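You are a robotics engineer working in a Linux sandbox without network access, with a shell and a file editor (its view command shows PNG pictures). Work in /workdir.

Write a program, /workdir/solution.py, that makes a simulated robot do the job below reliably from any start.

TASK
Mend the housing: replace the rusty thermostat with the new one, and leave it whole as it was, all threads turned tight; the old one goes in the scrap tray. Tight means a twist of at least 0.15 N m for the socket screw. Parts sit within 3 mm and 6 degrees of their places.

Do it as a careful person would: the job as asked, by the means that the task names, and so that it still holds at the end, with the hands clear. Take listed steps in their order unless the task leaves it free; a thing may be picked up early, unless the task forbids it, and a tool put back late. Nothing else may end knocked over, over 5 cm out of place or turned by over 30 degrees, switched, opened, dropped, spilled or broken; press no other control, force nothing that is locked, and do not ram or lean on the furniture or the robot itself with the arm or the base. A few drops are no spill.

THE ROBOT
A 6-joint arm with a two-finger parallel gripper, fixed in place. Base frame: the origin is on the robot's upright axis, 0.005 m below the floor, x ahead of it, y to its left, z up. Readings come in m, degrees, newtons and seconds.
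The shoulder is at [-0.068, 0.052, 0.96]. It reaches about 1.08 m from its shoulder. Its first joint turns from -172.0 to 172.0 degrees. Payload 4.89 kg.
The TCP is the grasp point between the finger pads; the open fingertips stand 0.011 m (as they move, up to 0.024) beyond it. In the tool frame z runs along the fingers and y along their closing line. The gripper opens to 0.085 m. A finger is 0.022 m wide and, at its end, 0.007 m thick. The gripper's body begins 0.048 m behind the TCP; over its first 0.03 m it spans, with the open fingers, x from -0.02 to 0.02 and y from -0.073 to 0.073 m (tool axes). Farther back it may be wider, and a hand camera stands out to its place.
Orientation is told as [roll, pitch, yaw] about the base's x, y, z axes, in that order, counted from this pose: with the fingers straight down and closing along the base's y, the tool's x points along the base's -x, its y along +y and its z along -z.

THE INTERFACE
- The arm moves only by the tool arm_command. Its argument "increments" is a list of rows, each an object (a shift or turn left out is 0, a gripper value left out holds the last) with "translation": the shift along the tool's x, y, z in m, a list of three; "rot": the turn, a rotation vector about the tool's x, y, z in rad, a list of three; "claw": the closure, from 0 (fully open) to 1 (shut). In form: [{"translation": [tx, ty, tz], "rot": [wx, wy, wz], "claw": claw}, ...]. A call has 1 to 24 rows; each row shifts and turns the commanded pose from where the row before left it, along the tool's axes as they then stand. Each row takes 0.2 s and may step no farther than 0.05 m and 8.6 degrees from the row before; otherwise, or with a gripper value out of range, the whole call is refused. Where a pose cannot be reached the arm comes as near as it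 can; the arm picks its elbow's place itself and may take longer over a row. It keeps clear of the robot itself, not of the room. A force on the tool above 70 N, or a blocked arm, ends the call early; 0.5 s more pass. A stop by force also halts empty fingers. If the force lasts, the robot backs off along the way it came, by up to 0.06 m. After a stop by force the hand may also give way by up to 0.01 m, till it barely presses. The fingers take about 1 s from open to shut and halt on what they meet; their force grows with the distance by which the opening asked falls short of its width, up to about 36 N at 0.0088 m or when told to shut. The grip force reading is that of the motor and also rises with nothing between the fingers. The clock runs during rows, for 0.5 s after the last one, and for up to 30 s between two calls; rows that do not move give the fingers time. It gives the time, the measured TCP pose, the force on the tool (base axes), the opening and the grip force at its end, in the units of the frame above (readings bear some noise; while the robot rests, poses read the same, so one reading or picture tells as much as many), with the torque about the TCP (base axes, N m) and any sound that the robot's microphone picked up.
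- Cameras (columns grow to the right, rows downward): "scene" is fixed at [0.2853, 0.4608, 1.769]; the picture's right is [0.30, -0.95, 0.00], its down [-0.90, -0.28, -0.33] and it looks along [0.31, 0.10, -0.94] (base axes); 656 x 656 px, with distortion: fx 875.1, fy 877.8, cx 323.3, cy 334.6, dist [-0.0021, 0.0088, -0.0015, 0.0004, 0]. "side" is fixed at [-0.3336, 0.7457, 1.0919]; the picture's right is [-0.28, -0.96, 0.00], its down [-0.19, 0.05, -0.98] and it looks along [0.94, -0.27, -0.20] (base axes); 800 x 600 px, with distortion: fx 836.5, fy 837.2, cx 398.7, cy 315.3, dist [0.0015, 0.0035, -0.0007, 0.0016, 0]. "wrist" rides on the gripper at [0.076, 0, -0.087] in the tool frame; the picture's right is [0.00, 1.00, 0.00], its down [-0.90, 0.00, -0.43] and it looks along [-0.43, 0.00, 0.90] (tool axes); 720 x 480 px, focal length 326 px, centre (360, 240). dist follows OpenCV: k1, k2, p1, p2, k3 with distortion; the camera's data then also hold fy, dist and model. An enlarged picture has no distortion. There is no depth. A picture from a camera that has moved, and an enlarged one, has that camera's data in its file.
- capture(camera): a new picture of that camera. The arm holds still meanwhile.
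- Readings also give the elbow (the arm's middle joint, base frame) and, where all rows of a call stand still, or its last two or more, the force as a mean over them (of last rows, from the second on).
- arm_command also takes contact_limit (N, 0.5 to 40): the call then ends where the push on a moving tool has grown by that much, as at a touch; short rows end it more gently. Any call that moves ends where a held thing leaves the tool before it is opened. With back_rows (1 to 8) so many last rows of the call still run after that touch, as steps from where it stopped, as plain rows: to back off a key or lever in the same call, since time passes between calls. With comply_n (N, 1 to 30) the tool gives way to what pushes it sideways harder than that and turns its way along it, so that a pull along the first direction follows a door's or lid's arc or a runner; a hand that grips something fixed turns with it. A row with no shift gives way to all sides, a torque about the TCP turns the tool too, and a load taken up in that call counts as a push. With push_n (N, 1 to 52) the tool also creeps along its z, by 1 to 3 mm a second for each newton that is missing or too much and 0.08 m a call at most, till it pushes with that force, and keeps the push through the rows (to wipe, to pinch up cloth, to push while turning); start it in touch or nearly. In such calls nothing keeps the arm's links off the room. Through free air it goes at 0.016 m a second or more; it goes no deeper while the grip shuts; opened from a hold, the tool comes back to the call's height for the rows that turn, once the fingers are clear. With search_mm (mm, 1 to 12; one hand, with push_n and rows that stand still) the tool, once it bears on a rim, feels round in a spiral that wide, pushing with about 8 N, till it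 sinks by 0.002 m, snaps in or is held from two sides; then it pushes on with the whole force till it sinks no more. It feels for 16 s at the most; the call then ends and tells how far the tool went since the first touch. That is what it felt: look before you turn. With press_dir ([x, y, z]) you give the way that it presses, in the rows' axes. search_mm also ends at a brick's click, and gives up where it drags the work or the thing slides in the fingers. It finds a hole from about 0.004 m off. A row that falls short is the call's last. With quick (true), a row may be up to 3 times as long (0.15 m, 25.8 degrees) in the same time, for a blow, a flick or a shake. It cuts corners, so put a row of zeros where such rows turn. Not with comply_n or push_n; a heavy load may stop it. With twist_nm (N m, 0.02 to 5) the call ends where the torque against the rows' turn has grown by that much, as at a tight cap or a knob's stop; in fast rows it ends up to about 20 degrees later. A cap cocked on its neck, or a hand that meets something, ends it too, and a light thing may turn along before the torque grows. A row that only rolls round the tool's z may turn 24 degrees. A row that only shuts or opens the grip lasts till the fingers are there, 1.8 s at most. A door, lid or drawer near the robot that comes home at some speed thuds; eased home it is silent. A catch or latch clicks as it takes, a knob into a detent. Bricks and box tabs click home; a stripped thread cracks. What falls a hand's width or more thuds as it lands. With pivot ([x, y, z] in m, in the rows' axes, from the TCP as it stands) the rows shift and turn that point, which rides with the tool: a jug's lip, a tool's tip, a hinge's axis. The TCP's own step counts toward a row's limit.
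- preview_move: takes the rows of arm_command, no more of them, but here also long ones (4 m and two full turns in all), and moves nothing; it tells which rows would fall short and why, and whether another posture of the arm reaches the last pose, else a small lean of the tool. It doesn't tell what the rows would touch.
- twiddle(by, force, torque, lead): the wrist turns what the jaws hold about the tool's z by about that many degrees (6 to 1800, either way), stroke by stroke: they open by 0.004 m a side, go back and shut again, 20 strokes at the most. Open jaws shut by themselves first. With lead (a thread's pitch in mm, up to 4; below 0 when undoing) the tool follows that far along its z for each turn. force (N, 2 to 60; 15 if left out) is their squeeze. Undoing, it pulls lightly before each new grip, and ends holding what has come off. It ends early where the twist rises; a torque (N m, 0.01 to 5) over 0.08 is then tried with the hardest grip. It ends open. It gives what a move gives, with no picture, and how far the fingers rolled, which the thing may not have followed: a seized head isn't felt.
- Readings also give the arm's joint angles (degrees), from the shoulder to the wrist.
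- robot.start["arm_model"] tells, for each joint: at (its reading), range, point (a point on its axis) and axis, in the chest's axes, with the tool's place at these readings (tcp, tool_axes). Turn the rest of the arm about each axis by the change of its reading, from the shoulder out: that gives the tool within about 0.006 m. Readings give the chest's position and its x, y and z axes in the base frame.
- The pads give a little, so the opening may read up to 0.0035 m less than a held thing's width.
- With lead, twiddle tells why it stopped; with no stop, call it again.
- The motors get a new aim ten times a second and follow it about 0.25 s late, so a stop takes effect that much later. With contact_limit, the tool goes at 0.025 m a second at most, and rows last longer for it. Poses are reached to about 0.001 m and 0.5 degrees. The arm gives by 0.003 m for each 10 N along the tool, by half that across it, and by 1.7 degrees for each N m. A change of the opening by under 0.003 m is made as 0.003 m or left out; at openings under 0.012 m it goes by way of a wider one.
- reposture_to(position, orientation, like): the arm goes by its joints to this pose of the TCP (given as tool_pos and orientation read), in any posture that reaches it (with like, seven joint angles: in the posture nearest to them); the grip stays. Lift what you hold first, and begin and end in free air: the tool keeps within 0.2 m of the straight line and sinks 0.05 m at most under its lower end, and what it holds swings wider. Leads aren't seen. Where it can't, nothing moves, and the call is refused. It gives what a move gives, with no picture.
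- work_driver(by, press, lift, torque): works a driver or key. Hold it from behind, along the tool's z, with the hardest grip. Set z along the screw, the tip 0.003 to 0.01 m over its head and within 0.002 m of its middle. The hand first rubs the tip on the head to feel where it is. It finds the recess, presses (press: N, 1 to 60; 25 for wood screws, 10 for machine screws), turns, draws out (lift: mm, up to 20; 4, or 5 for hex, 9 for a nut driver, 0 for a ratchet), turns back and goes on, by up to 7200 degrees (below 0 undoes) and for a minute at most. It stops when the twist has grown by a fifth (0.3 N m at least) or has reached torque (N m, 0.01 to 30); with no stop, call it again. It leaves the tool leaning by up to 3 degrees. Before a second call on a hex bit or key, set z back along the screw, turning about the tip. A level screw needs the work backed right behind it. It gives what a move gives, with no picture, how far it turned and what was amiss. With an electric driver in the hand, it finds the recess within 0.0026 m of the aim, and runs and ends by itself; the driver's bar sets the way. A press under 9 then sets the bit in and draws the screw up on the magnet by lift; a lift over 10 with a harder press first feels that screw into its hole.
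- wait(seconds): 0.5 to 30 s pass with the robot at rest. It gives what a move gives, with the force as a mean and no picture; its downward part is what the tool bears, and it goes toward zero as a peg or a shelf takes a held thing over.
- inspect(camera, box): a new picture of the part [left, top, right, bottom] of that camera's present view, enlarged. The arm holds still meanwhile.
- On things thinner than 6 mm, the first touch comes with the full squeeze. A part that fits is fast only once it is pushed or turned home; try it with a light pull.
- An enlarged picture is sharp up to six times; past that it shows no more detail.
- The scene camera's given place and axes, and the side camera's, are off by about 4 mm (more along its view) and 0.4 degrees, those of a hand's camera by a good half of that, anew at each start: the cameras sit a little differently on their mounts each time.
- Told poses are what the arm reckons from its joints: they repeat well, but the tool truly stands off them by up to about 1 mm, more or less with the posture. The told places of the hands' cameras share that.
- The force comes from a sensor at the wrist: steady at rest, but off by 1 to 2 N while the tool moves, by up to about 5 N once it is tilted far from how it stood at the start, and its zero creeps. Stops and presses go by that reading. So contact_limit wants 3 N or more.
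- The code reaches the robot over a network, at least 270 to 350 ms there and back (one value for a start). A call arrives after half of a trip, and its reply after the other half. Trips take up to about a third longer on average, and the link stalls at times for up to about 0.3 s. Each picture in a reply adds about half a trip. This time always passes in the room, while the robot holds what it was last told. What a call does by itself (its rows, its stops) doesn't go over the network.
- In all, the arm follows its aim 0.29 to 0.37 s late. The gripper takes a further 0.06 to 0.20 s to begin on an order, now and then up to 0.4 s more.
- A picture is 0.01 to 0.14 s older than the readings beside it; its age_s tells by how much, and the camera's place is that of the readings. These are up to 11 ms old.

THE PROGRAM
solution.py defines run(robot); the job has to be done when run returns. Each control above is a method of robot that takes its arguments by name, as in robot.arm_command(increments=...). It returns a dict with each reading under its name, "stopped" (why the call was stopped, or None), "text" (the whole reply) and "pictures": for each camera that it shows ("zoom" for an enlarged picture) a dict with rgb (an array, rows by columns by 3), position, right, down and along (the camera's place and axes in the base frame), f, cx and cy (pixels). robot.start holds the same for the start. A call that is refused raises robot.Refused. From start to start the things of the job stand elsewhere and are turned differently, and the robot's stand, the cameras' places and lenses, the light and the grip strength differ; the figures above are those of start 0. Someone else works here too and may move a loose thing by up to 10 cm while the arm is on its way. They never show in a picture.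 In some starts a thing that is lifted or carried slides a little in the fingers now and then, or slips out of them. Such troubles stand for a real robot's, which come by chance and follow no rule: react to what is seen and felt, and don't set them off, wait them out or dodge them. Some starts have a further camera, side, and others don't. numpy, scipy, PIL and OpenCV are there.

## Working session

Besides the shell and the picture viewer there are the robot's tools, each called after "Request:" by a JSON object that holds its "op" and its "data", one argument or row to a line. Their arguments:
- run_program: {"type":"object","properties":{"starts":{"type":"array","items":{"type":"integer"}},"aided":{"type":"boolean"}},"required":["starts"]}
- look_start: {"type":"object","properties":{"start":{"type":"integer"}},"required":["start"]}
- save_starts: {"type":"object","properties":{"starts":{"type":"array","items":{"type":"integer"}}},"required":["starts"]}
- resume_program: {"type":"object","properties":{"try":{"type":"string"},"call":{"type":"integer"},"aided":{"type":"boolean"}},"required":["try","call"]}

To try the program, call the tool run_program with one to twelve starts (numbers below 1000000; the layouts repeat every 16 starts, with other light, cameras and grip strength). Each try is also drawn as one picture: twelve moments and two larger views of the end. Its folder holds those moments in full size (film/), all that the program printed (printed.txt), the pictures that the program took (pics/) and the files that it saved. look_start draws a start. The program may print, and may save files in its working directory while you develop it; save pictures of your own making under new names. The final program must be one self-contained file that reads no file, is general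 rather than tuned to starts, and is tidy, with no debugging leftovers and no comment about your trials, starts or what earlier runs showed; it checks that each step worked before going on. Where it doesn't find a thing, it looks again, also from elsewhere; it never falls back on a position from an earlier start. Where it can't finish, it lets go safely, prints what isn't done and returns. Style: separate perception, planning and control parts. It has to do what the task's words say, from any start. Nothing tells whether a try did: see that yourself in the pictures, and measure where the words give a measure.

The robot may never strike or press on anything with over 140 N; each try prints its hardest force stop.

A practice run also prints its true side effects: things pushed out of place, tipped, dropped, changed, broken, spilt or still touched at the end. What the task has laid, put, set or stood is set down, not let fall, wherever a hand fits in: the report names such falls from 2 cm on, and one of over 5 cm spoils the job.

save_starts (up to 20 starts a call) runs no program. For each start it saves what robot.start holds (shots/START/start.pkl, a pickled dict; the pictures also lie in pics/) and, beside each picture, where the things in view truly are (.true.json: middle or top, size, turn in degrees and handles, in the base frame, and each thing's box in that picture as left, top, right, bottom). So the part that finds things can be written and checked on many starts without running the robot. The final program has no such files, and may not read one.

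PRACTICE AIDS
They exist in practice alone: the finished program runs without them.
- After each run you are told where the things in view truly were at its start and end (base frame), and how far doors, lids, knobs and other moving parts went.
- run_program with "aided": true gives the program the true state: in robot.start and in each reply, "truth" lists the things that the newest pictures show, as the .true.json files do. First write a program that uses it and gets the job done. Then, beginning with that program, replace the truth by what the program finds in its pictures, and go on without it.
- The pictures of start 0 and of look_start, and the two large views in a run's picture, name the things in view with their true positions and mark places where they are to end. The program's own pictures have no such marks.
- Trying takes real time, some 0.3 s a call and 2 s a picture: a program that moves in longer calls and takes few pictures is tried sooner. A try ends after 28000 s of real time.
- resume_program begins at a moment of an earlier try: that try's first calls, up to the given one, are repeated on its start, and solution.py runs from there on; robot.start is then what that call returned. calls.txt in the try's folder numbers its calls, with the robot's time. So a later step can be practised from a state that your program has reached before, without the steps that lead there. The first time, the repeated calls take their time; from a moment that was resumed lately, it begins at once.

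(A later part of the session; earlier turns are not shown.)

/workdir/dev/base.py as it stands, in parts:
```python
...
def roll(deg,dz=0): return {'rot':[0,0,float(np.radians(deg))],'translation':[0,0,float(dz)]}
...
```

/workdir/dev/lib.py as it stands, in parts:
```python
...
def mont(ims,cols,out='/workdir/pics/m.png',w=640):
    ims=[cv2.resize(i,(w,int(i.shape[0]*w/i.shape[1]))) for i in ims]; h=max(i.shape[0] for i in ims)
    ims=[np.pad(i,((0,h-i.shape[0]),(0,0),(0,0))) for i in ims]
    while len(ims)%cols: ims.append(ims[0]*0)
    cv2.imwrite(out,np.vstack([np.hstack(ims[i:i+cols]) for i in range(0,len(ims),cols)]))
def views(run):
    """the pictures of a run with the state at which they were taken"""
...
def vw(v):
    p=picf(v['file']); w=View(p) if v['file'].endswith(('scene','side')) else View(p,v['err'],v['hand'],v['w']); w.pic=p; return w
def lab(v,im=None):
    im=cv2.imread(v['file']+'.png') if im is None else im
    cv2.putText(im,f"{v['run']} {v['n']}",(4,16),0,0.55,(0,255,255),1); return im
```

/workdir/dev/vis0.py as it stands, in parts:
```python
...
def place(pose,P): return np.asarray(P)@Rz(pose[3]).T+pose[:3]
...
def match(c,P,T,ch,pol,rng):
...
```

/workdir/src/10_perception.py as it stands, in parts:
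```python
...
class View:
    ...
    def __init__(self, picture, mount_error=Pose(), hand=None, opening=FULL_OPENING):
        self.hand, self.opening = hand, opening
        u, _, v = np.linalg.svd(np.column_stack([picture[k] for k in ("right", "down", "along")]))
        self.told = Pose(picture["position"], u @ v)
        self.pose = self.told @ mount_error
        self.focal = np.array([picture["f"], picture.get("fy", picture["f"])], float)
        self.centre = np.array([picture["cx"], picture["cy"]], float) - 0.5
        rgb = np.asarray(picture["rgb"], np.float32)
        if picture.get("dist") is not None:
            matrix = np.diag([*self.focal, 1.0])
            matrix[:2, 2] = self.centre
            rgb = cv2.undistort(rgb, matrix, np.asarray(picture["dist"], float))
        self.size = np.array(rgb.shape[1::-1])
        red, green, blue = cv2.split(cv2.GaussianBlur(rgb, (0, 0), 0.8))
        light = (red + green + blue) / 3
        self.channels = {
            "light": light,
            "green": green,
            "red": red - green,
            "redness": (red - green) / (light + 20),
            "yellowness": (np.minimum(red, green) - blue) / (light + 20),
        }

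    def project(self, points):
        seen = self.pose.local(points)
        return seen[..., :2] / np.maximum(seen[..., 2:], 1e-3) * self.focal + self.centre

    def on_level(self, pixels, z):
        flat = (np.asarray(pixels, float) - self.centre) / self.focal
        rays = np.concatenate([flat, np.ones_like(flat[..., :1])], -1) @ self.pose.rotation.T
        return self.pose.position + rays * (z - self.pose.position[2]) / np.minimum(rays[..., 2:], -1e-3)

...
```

Request:
{"op": "run_program", "data": {
  "starts": [18,20,21,22,23,25,26,29,30,40],
  "aided": true
}}

```text
start 18: the program ran to its end; ended at 552 s after 223 calls; force stops 1, the hardest at 74 N; side effects: th new on the floor; picture: runs/018_start18/film.png
truly, at the start (base frame, m): new thermostat middle [0.395, 0.596, 0.774], turned 148.0 degrees; water outlet middle [0.476, 0.677, 0.84], turned -40.0 degrees; socket screw middle [0.439, 0.708, 0.811], turned -40.0 degrees; socket screw middle [0.513, 0.646, 0.811], turned -40.0 degrees; scrap top [0.287, 0.831, 0.75], turned -26.0 degrees; hex key middle [0.654, 0.548, 0.819], turned -40.0 degrees
truly, at the end (base frame, m): new thermostat middle [1.219, 0.341, 0.029], turned 39.0 degrees; water outlet middle [0.476, 0.676, 0.84], turned -42.0 degrees; socket screw middle [0.622, 0.653, 0.751], turned 118.0 degrees; socket screw middle [0.623, 0.566, 0.768], turned 144.0 degrees; scrap top [0.287, 0.831, 0.75], turned -26.0 degrees; hex key middle [0.409, 0.901, 0.755], turned -155.0 degrees; scrap tray middle [0.287, 0.831, 0.763], turned -26.0 degrees; leaflet middle [0.622, 0.901, 0.878], turned -50.0 degrees
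Done.

start 20: the program ran to its end; ended at 612 s after 255 calls; force stops 0; side effects: th new on the floor; th outlet on the floor; picture: runs/018_start20/film.png
truly, at the start (base frame, m): new thermostat middle [0.495, 0.503, 0.769], turned 59.0 degrees; water outlet middle [0.533, 0.608, 0.835], turned -46.0 degrees; socket screw middle [0.5, 0.643, 0.806], turned -46.0 degrees; socket screw middle [0.566, 0.573, 0.806], turned -46.0 degrees; scrap top [0.339, 0.745, 0.745], turned -79.0 degrees; hex key middle [0.695, 0.46, 0.814], turned -46.0 degrees
truly, at the end (base frame, m): new thermostat middle [-0.232, 0.163, 0.024], turned -18.0 degrees; water outlet middle [0.424, 0.784, 0.028], turned 21.0 degrees; socket screw middle [0.541, 0.559, 0.763], turned -37.0 degrees; socket screw middle [0.625, 0.547, 0.746], turned -67.0 degrees; rusty thermostat middle [0.533, 0.608, 0.793], turned 7.0 degrees; scrap top [0.339, 0.745, 0.745], turned -79.0 degrees; hex key middle [0.509, 0.487, 0.75], turned 59.0 degrees; scrap tray middle [0.339, 0.745, 0.758], turned -79.0 degrees; leaflet middle [0.634, 0.88, 0.873], turned -33.0 degrees
Done.

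start 21: the program ran to its end; ended at 587 s after 234 calls; force stops 1, the hardest at 72 N; side effects: none; picture: runs/018_start21/film.png
truly, at the start (base frame, m): new thermostat middle [0.553, 0.583, 0.775], turned -50.0 degrees; water outlet middle [0.62, 0.647, 0.841], turned -47.0 degrees; socket screw middle [0.587, 0.682, 0.812], turned -47.0 degrees; socket screw middle [0.652, 0.612, 0.812], turned -47.0 degrees; rusty thermostat middle [0.62, 0.647, 0.799], turned -47.0 degrees; scrap top [0.535, 0.791, 0.751], turned -38.0 degrees
truly, at the end (base frame, m): new thermostat middle [0.62, 0.533, 0.772], turned -166.0 degrees; water outlet middle [0.619, 0.647, 0.841], turned -51.0 degrees; socket screw middle [0.702, 0.579, 0.752], turned -163.0 degrees; socket screw middle [0.735, 0.593, 0.752], turned 2.0 degrees; rusty thermostat middle [0.62, 0.646, 0.799], turned -48.0 degrees; scrap top [0.535, 0.791, 0.751], turned -38.0 degrees; hex key middle [0.693, 0.524, 0.757], turned 14.0 degrees; leaflet middle [0.864, 0.797, 0.879], turned -60.0 degrees; scrap tray middle [0.535, 0.791, 0.764], turned -38.0 degrees
Done.

start 22: the program ran to its end; ended at 584 s after 241 calls; force stops 0; side effects: th old was dropped, not set down; picture: runs/018_start22/film.png
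truly, at the start (base frame, m): new thermostat middle [0.449, 0.563, 0.773], turned 110.0 degrees; water outlet middle [0.424, 0.729, 0.839], turned -42.0 degrees; socket screw middle [0.388, 0.761, 0.81], turned -42.0 degrees; socket screw middle [0.46, 0.697, 0.81], turned -42.0 degrees; rusty thermostat middle [0.424, 0.729, 0.797], turned -42.0 degrees; scrap top [0.262, 0.885, 0.749], turned -57.0 degrees
truly, at the end (base frame, m): new thermostat middle [0.451, 0.451, 0.77], turned -17.0 degrees; water outlet middle [0.299, 0.694, 0.781], turned -92.0 degrees; socket screw middle [0.361, 0.791, 0.755], turned 119.0 degrees; socket screw middle [0.327, 0.785, 0.75], turned 11.0 degrees; rusty thermostat middle [0.482, 0.907, 0.77], turned 137.0 degrees; scrap top [0.261, 0.887, 0.749], turned -56.0 degrees; scrap tray middle [0.261, 0.887, 0.762], turned -56.0 degrees; hex key middle [0.627, 0.737, 0.754], turned -127.0 degrees; leaflet middle [0.584, 0.988, 0.877], turned -59.0 degrees
Done.

start 23: the program ran to its end; ended at 643 s after 265 calls; force stops 0; side effects: none; picture: runs/018_start23/film.png
truly, at the start (base frame, m): new thermostat middle [0.365, 0.74, 0.767], turned 125.0 degrees; water outlet middle [0.512, 0.673, 0.833], turned -49.0 degrees; socket screw middle [0.48, 0.71, 0.804], turned -49.0 degrees; socket screw middle [0.543, 0.637, 0.804], turned -49.0 degrees; rusty thermostat middle [0.512, 0.673, 0.791], turned -49.0 degrees; scrap top [0.414, 0.9, 0.743], turned -34.0 degrees
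truly, at the end (base frame, m): new thermostat middle [0.376, 0.776, 0.764], turned -38.0 degrees; water outlet middle [0.432, 0.611, 0.775], turned -64.0 degrees; socket screw middle [0.497, 0.654, 0.806], turned 102.0 degrees; socket screw middle [0.566, 0.617, 0.761], turned -73.0 degrees; rusty thermostat middle [0.512, 0.674, 0.791], turned -50.0 degrees; scrap top [0.414, 0.901, 0.743], turned -34.0 degrees; hex key middle [0.319, 0.806, 0.794], turned 13.0 degrees; scrap tray middle [0.414, 0.901, 0.756], turned -34.0 degrees; leaflet middle [0.723, 0.74, 0.871], turned -38.0 degrees
Done.

start 25: the program ran to its end; ended at 600 s after 254 calls; force stops 0; side effects: th outlet on the floor; th old was dropped, not set down; picture: runs/018_start25/film.png
truly, at the start (base frame, m): new thermostat middle [0.474, 0.558, 0.771], turned -17.0 degrees; water outlet middle [0.469, 0.698, 0.836], turned -43.0 degrees; socket screw middle [0.434, 0.731, 0.807], turned -43.0 degrees; socket screw middle [0.504, 0.666, 0.807], turned -43.0 degrees; rusty thermostat middle [0.469, 0.698, 0.795], turned -43.0 degrees; scrap top [0.353, 0.83, 0.746], turned -31.0 degrees
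truly, at the end (base frame, m): new thermostat middle [0.388, 0.557, 0.771], turned -21.0 degrees; water outlet middle [0.215, 0.203, 0.038], turned 35.0 degrees; socket screw middle [0.516, 0.662, 0.755], turned -90.0 degrees; socket screw middle [0.55, 0.627, 0.747], turned 157.0 degrees; rusty thermostat middle [0.392, 0.811, 0.77], turned 56.0 degrees; scrap top [0.353, 0.829, 0.746], turned -31.0 degrees; hex key middle [0.627, 0.692, 0.763], turned -133.0 degrees; scrap tray middle [0.353, 0.829, 0.76], turned -31.0 degrees; leaflet middle [0.677, 0.81, 0.875], turned -38.0 degrees
Done.

start 26: the program ran to its end; ended at 615 s after 255 calls; force stops 0; side effects: th old on the floor; th outlet on the floor; th old was dropped, not set down; picture: runs/018_start26/film.png
truly, at the start (base frame, m): new thermostat middle [0.521, 0.447, 0.773], turned 52.0 degrees; water outlet middle [0.474, 0.634, 0.839], turned -41.0 degrees; socket screw middle [0.438, 0.665, 0.81], turned -41.0 degrees; socket screw middle [0.51, 0.602, 0.81], turned -41.0 degrees; rusty thermostat middle [0.474, 0.634, 0.797], turned -41.0 degrees; scrap top [0.293, 0.691, 0.749], turned -12.0 degrees; hex key middle [0.649, 0.501, 0.818], turned -41.0 degrees
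truly, at the end (base frame, m): new thermostat middle [0.429, 0.548, 0.77], turned 49.0 degrees; water outlet middle [0.287, 0.056, 0.041], turned 2.0 degrees; socket screw middle [0.641, 0.666, 0.75], turned 56.0 degrees; socket screw middle [0.607, 0.535, 0.777], turned 158.0 degrees; rusty thermostat middle [0.379, 0.116, 0.028], turned 141.0 degrees; scrap top [0.292, 0.692, 0.749], turned -12.0 degrees; hex key middle [0.467, 0.591, 0.812], turned -100.0 degrees; scrap tray middle [0.292, 0.692, 0.762], turned -12.0 degrees; leaflet middle [0.655, 0.786, 0.877], turned -32.0 degrees
Done.

start 29: the program ran to its end; ended at 610 s after 264 calls; force stops 0; side effects: th outlet on the floor; th screw0 on the floor; th old was dropped, not set down; picture: runs/018_start29/film.png
truly, at the start (base frame, m): new thermostat middle [0.4, 0.702, 0.776], turned 145.0 degrees; water outlet middle [0.443, 0.791, 0.842], turned -43.0 degrees; socket screw middle [0.408, 0.824, 0.813], turned -43.0 degrees; socket screw middle [0.478, 0.758, 0.813], turned -43.0 degrees; rusty thermostat middle [0.443, 0.791, 0.801], turned -43.0 degrees; scrap top [0.234, 0.889, 0.752], turned -73.0 degrees
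truly, at the end (base frame, m): new thermostat middle [0.498, 0.979, 0.773], turned -176.0 degrees; water outlet middle [0.054, 0.801, 0.035], turned 133.0 degrees; socket screw middle [0.293, 0.123, 0.013], turned 77.0 degrees; socket screw middle [0.509, 0.721, 0.753], turned -22.0 degrees; rusty thermostat middle [0.24, 1.072, 0.772], turned 99.0 degrees; scrap top [0.234, 0.889, 0.752], turned -73.0 degrees; hex key middle [0.347, 0.669, 0.757], turned -141.0 degrees; scrap tray middle [0.234, 0.889, 0.765], turned -73.0 degrees
Done.

start 30: the program ran to its end; ended at 566 s after 248 calls; force stops 0; side effects: th new on the floor; th outlet on the floor; picture: runs/018_start30/film.png
truly, at the start (base frame, m): new thermostat middle [0.347, 0.695, 0.759], turned -16.0 degrees; water outlet middle [0.435, 0.749, 0.824], turned -42.0 degrees; socket screw middle [0.399, 0.781, 0.795], turned -42.0 degrees; socket screw middle [0.47, 0.717, 0.795], turned -42.0 degrees; scrap top [0.205, 0.824, 0.734], turned -45.0 degrees
truly, at the end (base frame, m): new thermostat middle [0.845, 0.656, 0.019], turned 8.0 degrees; water outlet middle [0.294, 0.199, 0.026], turned 155.0 degrees; socket screw middle [0.265, 0.77, 0.736], turned -36.0 degrees; socket screw middle [0.497, 0.701, 0.752], turned -71.0 degrees; rusty thermostat middle [0.317, 0.962, 0.759], turned 100.0 degrees; scrap top [0.204, 0.824, 0.734], turned -45.0 degrees; scrap tray middle [0.204, 0.824, 0.748], turned -45.0 degrees; hex key middle [0.213, 1.047, 0.739], turned -5.0 degrees; leaflet middle [0.654, 0.91, 0.863], turned -45.0 degrees
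Done.

start 40: the program ran to its end; ended at 602 s after 248 calls; force stops 0; side effects: th key on the floor; picture: runs/018_start40/film.png
truly, at the start (base frame, m): new thermostat middle [0.381, 0.559, 0.777], turned -85.0 degrees; water outlet middle [0.48, 0.621, 0.842], turned -47.0 degrees; socket screw middle [0.448, 0.657, 0.813], turned -47.0 degrees; socket screw middle [0.512, 0.586, 0.813], turned -47.0 degrees; rusty thermostat middle [0.48, 0.621, 0.801], turned -47.0 degrees; scrap top [0.306, 0.765, 0.752], turned -41.0 degrees; hex key middle [0.639, 0.47, 0.821], turned -47.0 degrees
truly, at the end (base frame, m): new thermostat middle [0.409, 0.467, 0.777], turned -78.0 degrees; water outlet middle [0.476, 0.466, 0.784], turned -79.0 degrees; socket screw middle [0.53, 0.532, 0.754], turned -63.0 degrees; socket screw middle [0.564, 0.542, 0.754], turned -148.0 degrees; rusty thermostat middle [0.226, 0.669, 0.774], turned 31.0 degrees; scrap top [0.306, 0.765, 0.752], turned -41.0 degrees; scrap tray middle [0.306, 0.765, 0.766], turned -41.0 degrees; leaflet middle [0.66, 0.844, 0.881], turned -62.0 degrees
hex lost; Done.
```

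```bash
cd /workdir && for r in runs/018*; do echo -n "${r: -2}: "; grep -E "^(FELL|TROUBLE)" $r/log.txt | sed -E 's/\.[0-9]*//g; s/ +/ /g; s/\[ /[/g; s/ \]/]/g; s/FELL //; s/ thermostat| screw|hex //' | cut -c1-60| tr '\n' '|'; echo; done; grep -h PREVIEW runs/018_start18/log.txt | cut -c1-900
```

```text
18: right [163 13] [159 13 32] 0|left [147 15] [127 75 5] 81|outlet [16 -16] [0 -0 94] 0|TROUBLE the arm was stopped on its way (stopped in row 4: th|new [-3 -45] [785 218 -717] 132|key [92 -19] [-194 128 9] 90|
20: right [94 5] [107 24 5] 81|left [42 -27] [40 -28 22] 0|outlet [-22 -40] [-202 43 -712] 108|rusty [-34 0] [-0 -0 52] 0|new [42 -85] [-208 -860 -716] 132|key [-0 -45] [70 -101 9] 90|
21: right [126 9] [107 20 4] 81|left [94 -6] [88 -5 9] 56|outlet [-16 -16] [-0 0 93] 0|TROUBLE the arm was stopped on its way (stopped in row 4: th|new [0 -12] [83 -76 24] 71|key [126 -10] [139 -29 9] 82|
22: right [52 0] [48 0 72] 0|left [-40 -7] [-87 3 10] 56|outlet [-0 -128] [-69 -108 36] 0|rusty [-123 -0] [-74 172 25] 71|new [27 -22] [205 -188 25] 71|key [138 -7] [146 141 9] 90|
23: right [80 3] [78 4 22] 0|left [-24 -22] [-30 -16 85] 0|outlet [-0 -128] [-4 -101 36] 0|TROUBLE the rusty could not be gripped|new [-103 -3] [-171 -34 25] 71|key [-48 0] [-226 -58 55] 180|
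25: right [112 7] [107 2 5] 81|left [63 -19] [59 5 13] 81|outlet [-12 -58] [149 -536 -703] 0|rusty [-78 -0] [-133 30 28] 132|new [49 -119] [36 -158 29] 0|key [126 -10] [120 102 21] 85|
26: right [167 13] [165 12 32] 0|left [73 -15] [74 -22 13] 81|outlet [0 -93] [235 -552 -703] 0|rusty [-44 0] [268 -452 -716] 132|new [74 -51] [22 -94 25] 71|key [69 -26] [22 -36 67] 98|
29: right [140 10] [96 -6 4] 81|left [-32 -15] [346 -590 -735] 81|outlet [-16 -31] [-291 -257 -713] 108|rusty [-82 0] [-339 67 23] 127|new [5 -10] [-87 175 24] 124|key [126 -10] [13 -154 8] 90|
30: right [80 3] [78 5 21] 0|left [-15 -30] [-140 -97 5] 81|outlet [46 -65] [262 -504 -704] 0|rusty [-59 0] [-210 53 28] 0|new [-25 -87] [368 203 -711] 0|key [-24 -22] [-363 73 8] 90|
40: right [130 9] [115 7 6] 81|left [94 -6] [99 -24 6] 81|outlet [96 -104] [111 -108 36] 0|rusty [-44 -0] [-206 -155 26] 71|new [-12 -111] [65 -157 29] 0|
PREVIEW {'stopped': None, 'text': 'would fall short: row 1 (row 1: joint 3 at its end (1 is at the shoulder); short by 0.195 m and 0.0 degrees; no clear posture reaches the last pose from here)', 'would fall short': 'row 1 (row 1: joint 3 at its end (1 is at the shoulder); short by 0.195 m and 0.0 degrees; no clear posture reaches the last pose from here)', 'pictures': {}}
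PREVIEW {'stopped': None, 'text': 'every row is in reach', 'every row is in reach': '', 'pictures': {}}
```

```bash
cd /workdir && cat >> dev/lib.py <<'EOF'
def drops(pattern='018_*'):
    """deliberate drops: before, after and close views with the truth"""
    import re
    out=[]
    for d in sorted(glob.glob('/workdir/runs/'+pattern)):
        vs=views(os.path.basename(d)); n=0
        for l in open(d+'/log.txt'):
            m=re.match(r'(\d+) ',l)
            if m: n=int(m.group(1))
            if l.startswith('FELL'):
                name=l[5:l.index('[')].strip(); x=[float(t) for t in re.findall(r'-?\d+\.?\d*(?:e[-+]\d+)?',l)]
                pre=[v for v in vs if v['n']<n]; close=[v for v in vs if n<v['n']<=n+12 and '_close' in v['stack']]
                out.append(dict(run=os.path.basename(d),name=name,at=np.array(x[:2])/1000,c=np.array(x[2:5])/1000,tilt=x[5],H=pre[-1]['H'],before=[v for v in pre if '_before' in v['stack']][-3:],after=[v for v in pre if '_after' in v['stack']][-3:],close=close))
    return [o for o in out if o['c'][2]>-0.1]
EOF
python3 - <<'EOF'
exec(open('dev/lib.py').read())
D=drops()
for i,d in enumerate(D): print(i,d['run'][-2:],d['name'][:5],int(d['tilt']),len(d['close']),end=' | ')
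sel=[d for d in D if d['close'] and ((d['run'][-2:],d['name'][:3]) in (('22','new'),('40','rus'),('29','hex'),('30','lef')))]
mont([lab(d['close'][k]) for k in range(3) for d in sel],4,w=420)
EOF
grep -h -E "^ +\* (water outlet|new thermostat|scrap tray)" runs/017_start47/log.txt | awk '{print}' | grep -E "outlet" | sed -n '8,14p'
```

```text
0 18 right 0 3 | 1 18 left  81 3 | 2 18 outle 0 3 | 3 18 hex k 90 0 | 4 20 right 81 3 | 5 20 left  0 3 | 6 20 rusty 0 3 | 7 20 hex k 90 3 | 8 21 right 81 3 | 9 21 left  56 3 | 10 21 outle 0 3 | 11 21 new t 71 3 | 12 21 hex k 82 3 | 13 22 right 0 3 | 14 22 left  56 3 | 15 22 outle 0 3 | 16 22 rusty 71 0 | 17 22 new t 71 3 | 18 22 hex k 90 0 | 19 23 right 0 3 | 20 23 left  0 3 | 21 23 outle 0 3 | 22 23 new t 71 3 | 23 23 hex k 180 3 | 24 25 right 81 3 | 25 25 left  81 3 | 26 25 rusty 132 3 | 27 25 new t 0 3 | 28 25 hex k 85 0 | 29 26 right 0 3 | 30 26 left  81 3 | 31 26 new t 71 3 | 32 26 hex k 98 3 | 33 29 right 81 3 | 34 29 rusty 127 3 | 35 29 new t 124 0 | 36 29 hex k 90 3 | 37 30 right 0 3 | 38 30 left  81 3 | 39 30 rusty 0 3 | 40 30 hex k 90 3 | 41 40 right 81 3 | 42 40 left  81 3 | 43 40 outle 0 3 | 44 40 rusty 71 3 | 45 40 new t 0 3 |       * water outlet [  -0.84 -140.01  136.19] yaw 2 tilt 0 [100.19 172.19]
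      * water outlet [  -0.15 -139.29  136.19] yaw 2 tilt 0 [100.19 172.19]
      * water outlet [  -0.15 -139.29   72.19] yaw 1 tilt 1 [ 35.19 109.19]
      * water outlet [  -0.84 -140.01   73.19] yaw 1 tilt 0 [ 37.19 109.19]
      * water outlet [  -1.52 -140.74   74.19] yaw 1 tilt 0 [ 38.19 110.19]
      * water outlet [  -1.52 -140.74   44.19] yaw 1 tilt 0 [ 8.19 80.19]
      * water outlet [  -1.52 -140.74   36.19] yaw 1 tilt 0 [ 0.19 72.19]
```

View /workdir/pics/m.png

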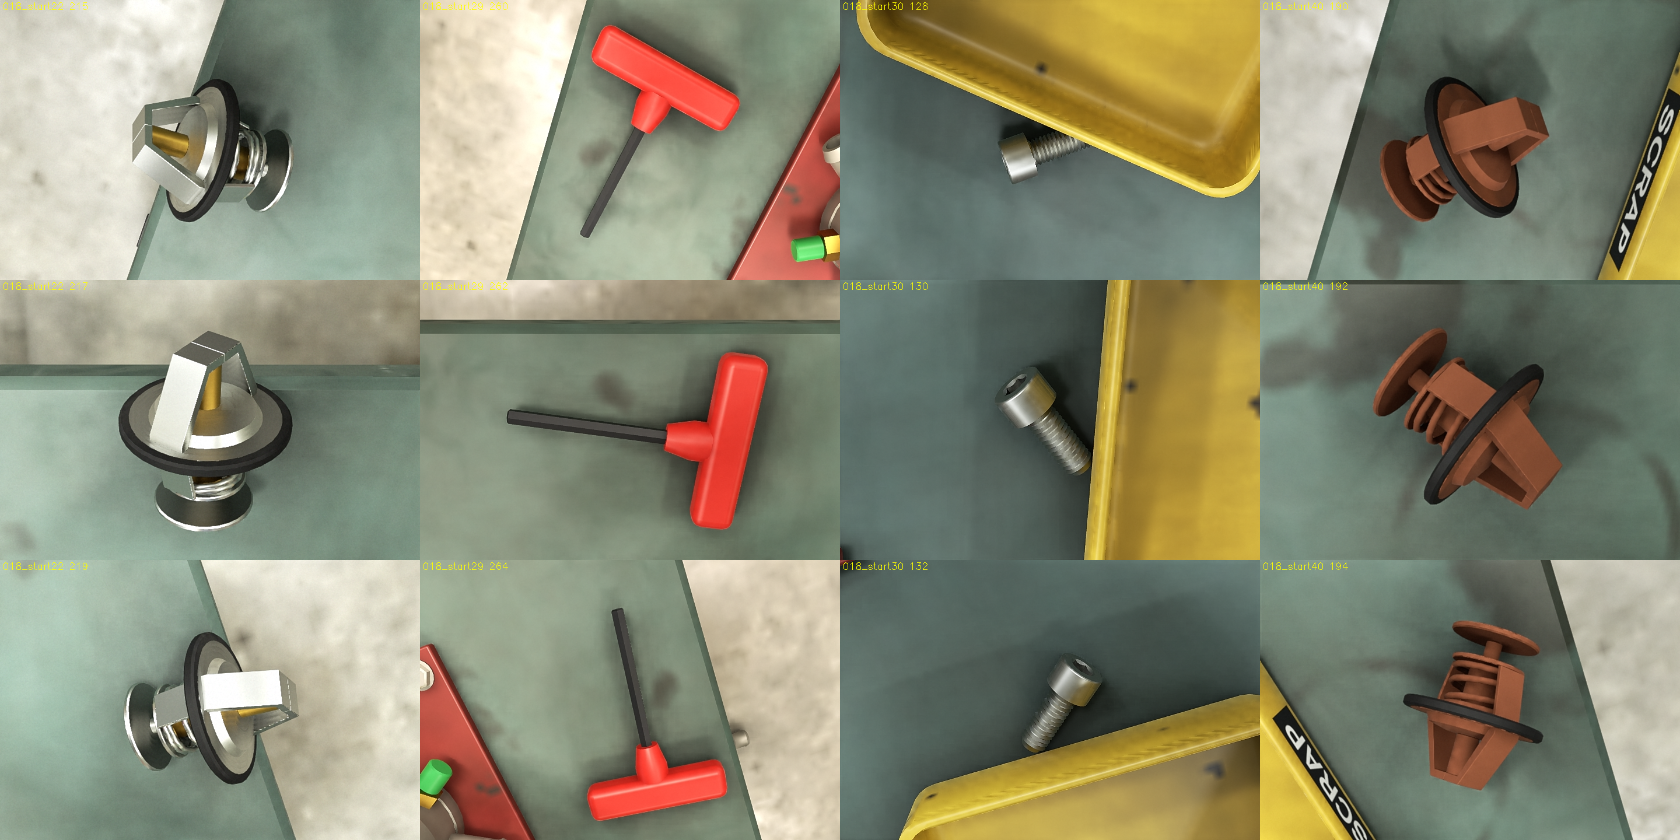

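```bash
cd /workdir && python3 - <<'EOF'
p=open('src/10_perception.py').read()
p=p.replace('''        red, green, blue = cv2.split(cv2.GaussianBlur(rgb, (0, 0), 0.8))
''','''        self.colours = cv2.GaussianBlur(rgb, (0, 0), 0.8)
        red, green, blue = cv2.split(self.colours)
''')
p=p.rstrip()+'''


def changes(before, after, bench):
    """How surely each pixel of a picture differs from an earlier picture taken from about the same place."""
    pixels = np.stack(np.meshgrid(*map(np.arange, after.size)), -1)
    source = before.project(after.on_level(pixels, bench + 0.02)).astype(np.float32)
    old = np.log(cv2.remap(before.colours, source, None, cv2.INTER_LINEAR, borderMode=cv2.BORDER_REPLICATE) + 25)
    new = np.log(after.colours + 25)
    new -= np.median(new - old, (0, 1))
    gaps = []
    for shift in np.ndindex(3, 3):
        gap = new - (old + np.roll(old, np.subtract(shift, 1), (0, 1))) / 2
        grey = gap.mean(-1)
        gaps.append(np.maximum(grey, -0.6 * grey) + 2.5 * np.linalg.norm(gap - grey[..., None], axis=-1))
    return np.clip((np.min(gaps, 0) - 0.1) / 0.12, 0, 1).astype(np.float32)


'''
open('src/10_perception.py','w').write(p)
exec(open('dev/lib.py').read())
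D=drops(); ims=[]
for i in (1,9,14,20,25,11,26,12):
    d=D[i]
    for b,a in zip(d['before'],d['after']):
        B,A=vw(b),vw(a); m=changes(B,A,d['H'].position[2]); c=A.project(d['H'](d['c'])); r=35 if 'screw' in d['name'] else 70
        cr=lambda im: cv2.resize(cv2.getRectSubPix(im,(2*r,2*r),tuple(map(float,c))),(140,140))
        ims+= [cr(A.pic['rgb'][...,::-1].copy()), cr(cv2.cvtColor((m*255).astype(np.uint8),cv2.COLOR_GRAY2BGR))]
mont(ims,12,w=140)
im=cv2.imread('pics/m.png'); f=cv2.cvtColor((m*255).astype(np.uint8),cv2.COLOR_GRAY2BGR)
cv2.imwrite('pics/m.png',np.vstack([im,np.pad(np.hstack([A.pic['rgb'][...,::-1],f]),((0,0),(0,240),(0,0)))]))
EOF
```

```text
(no output)
```

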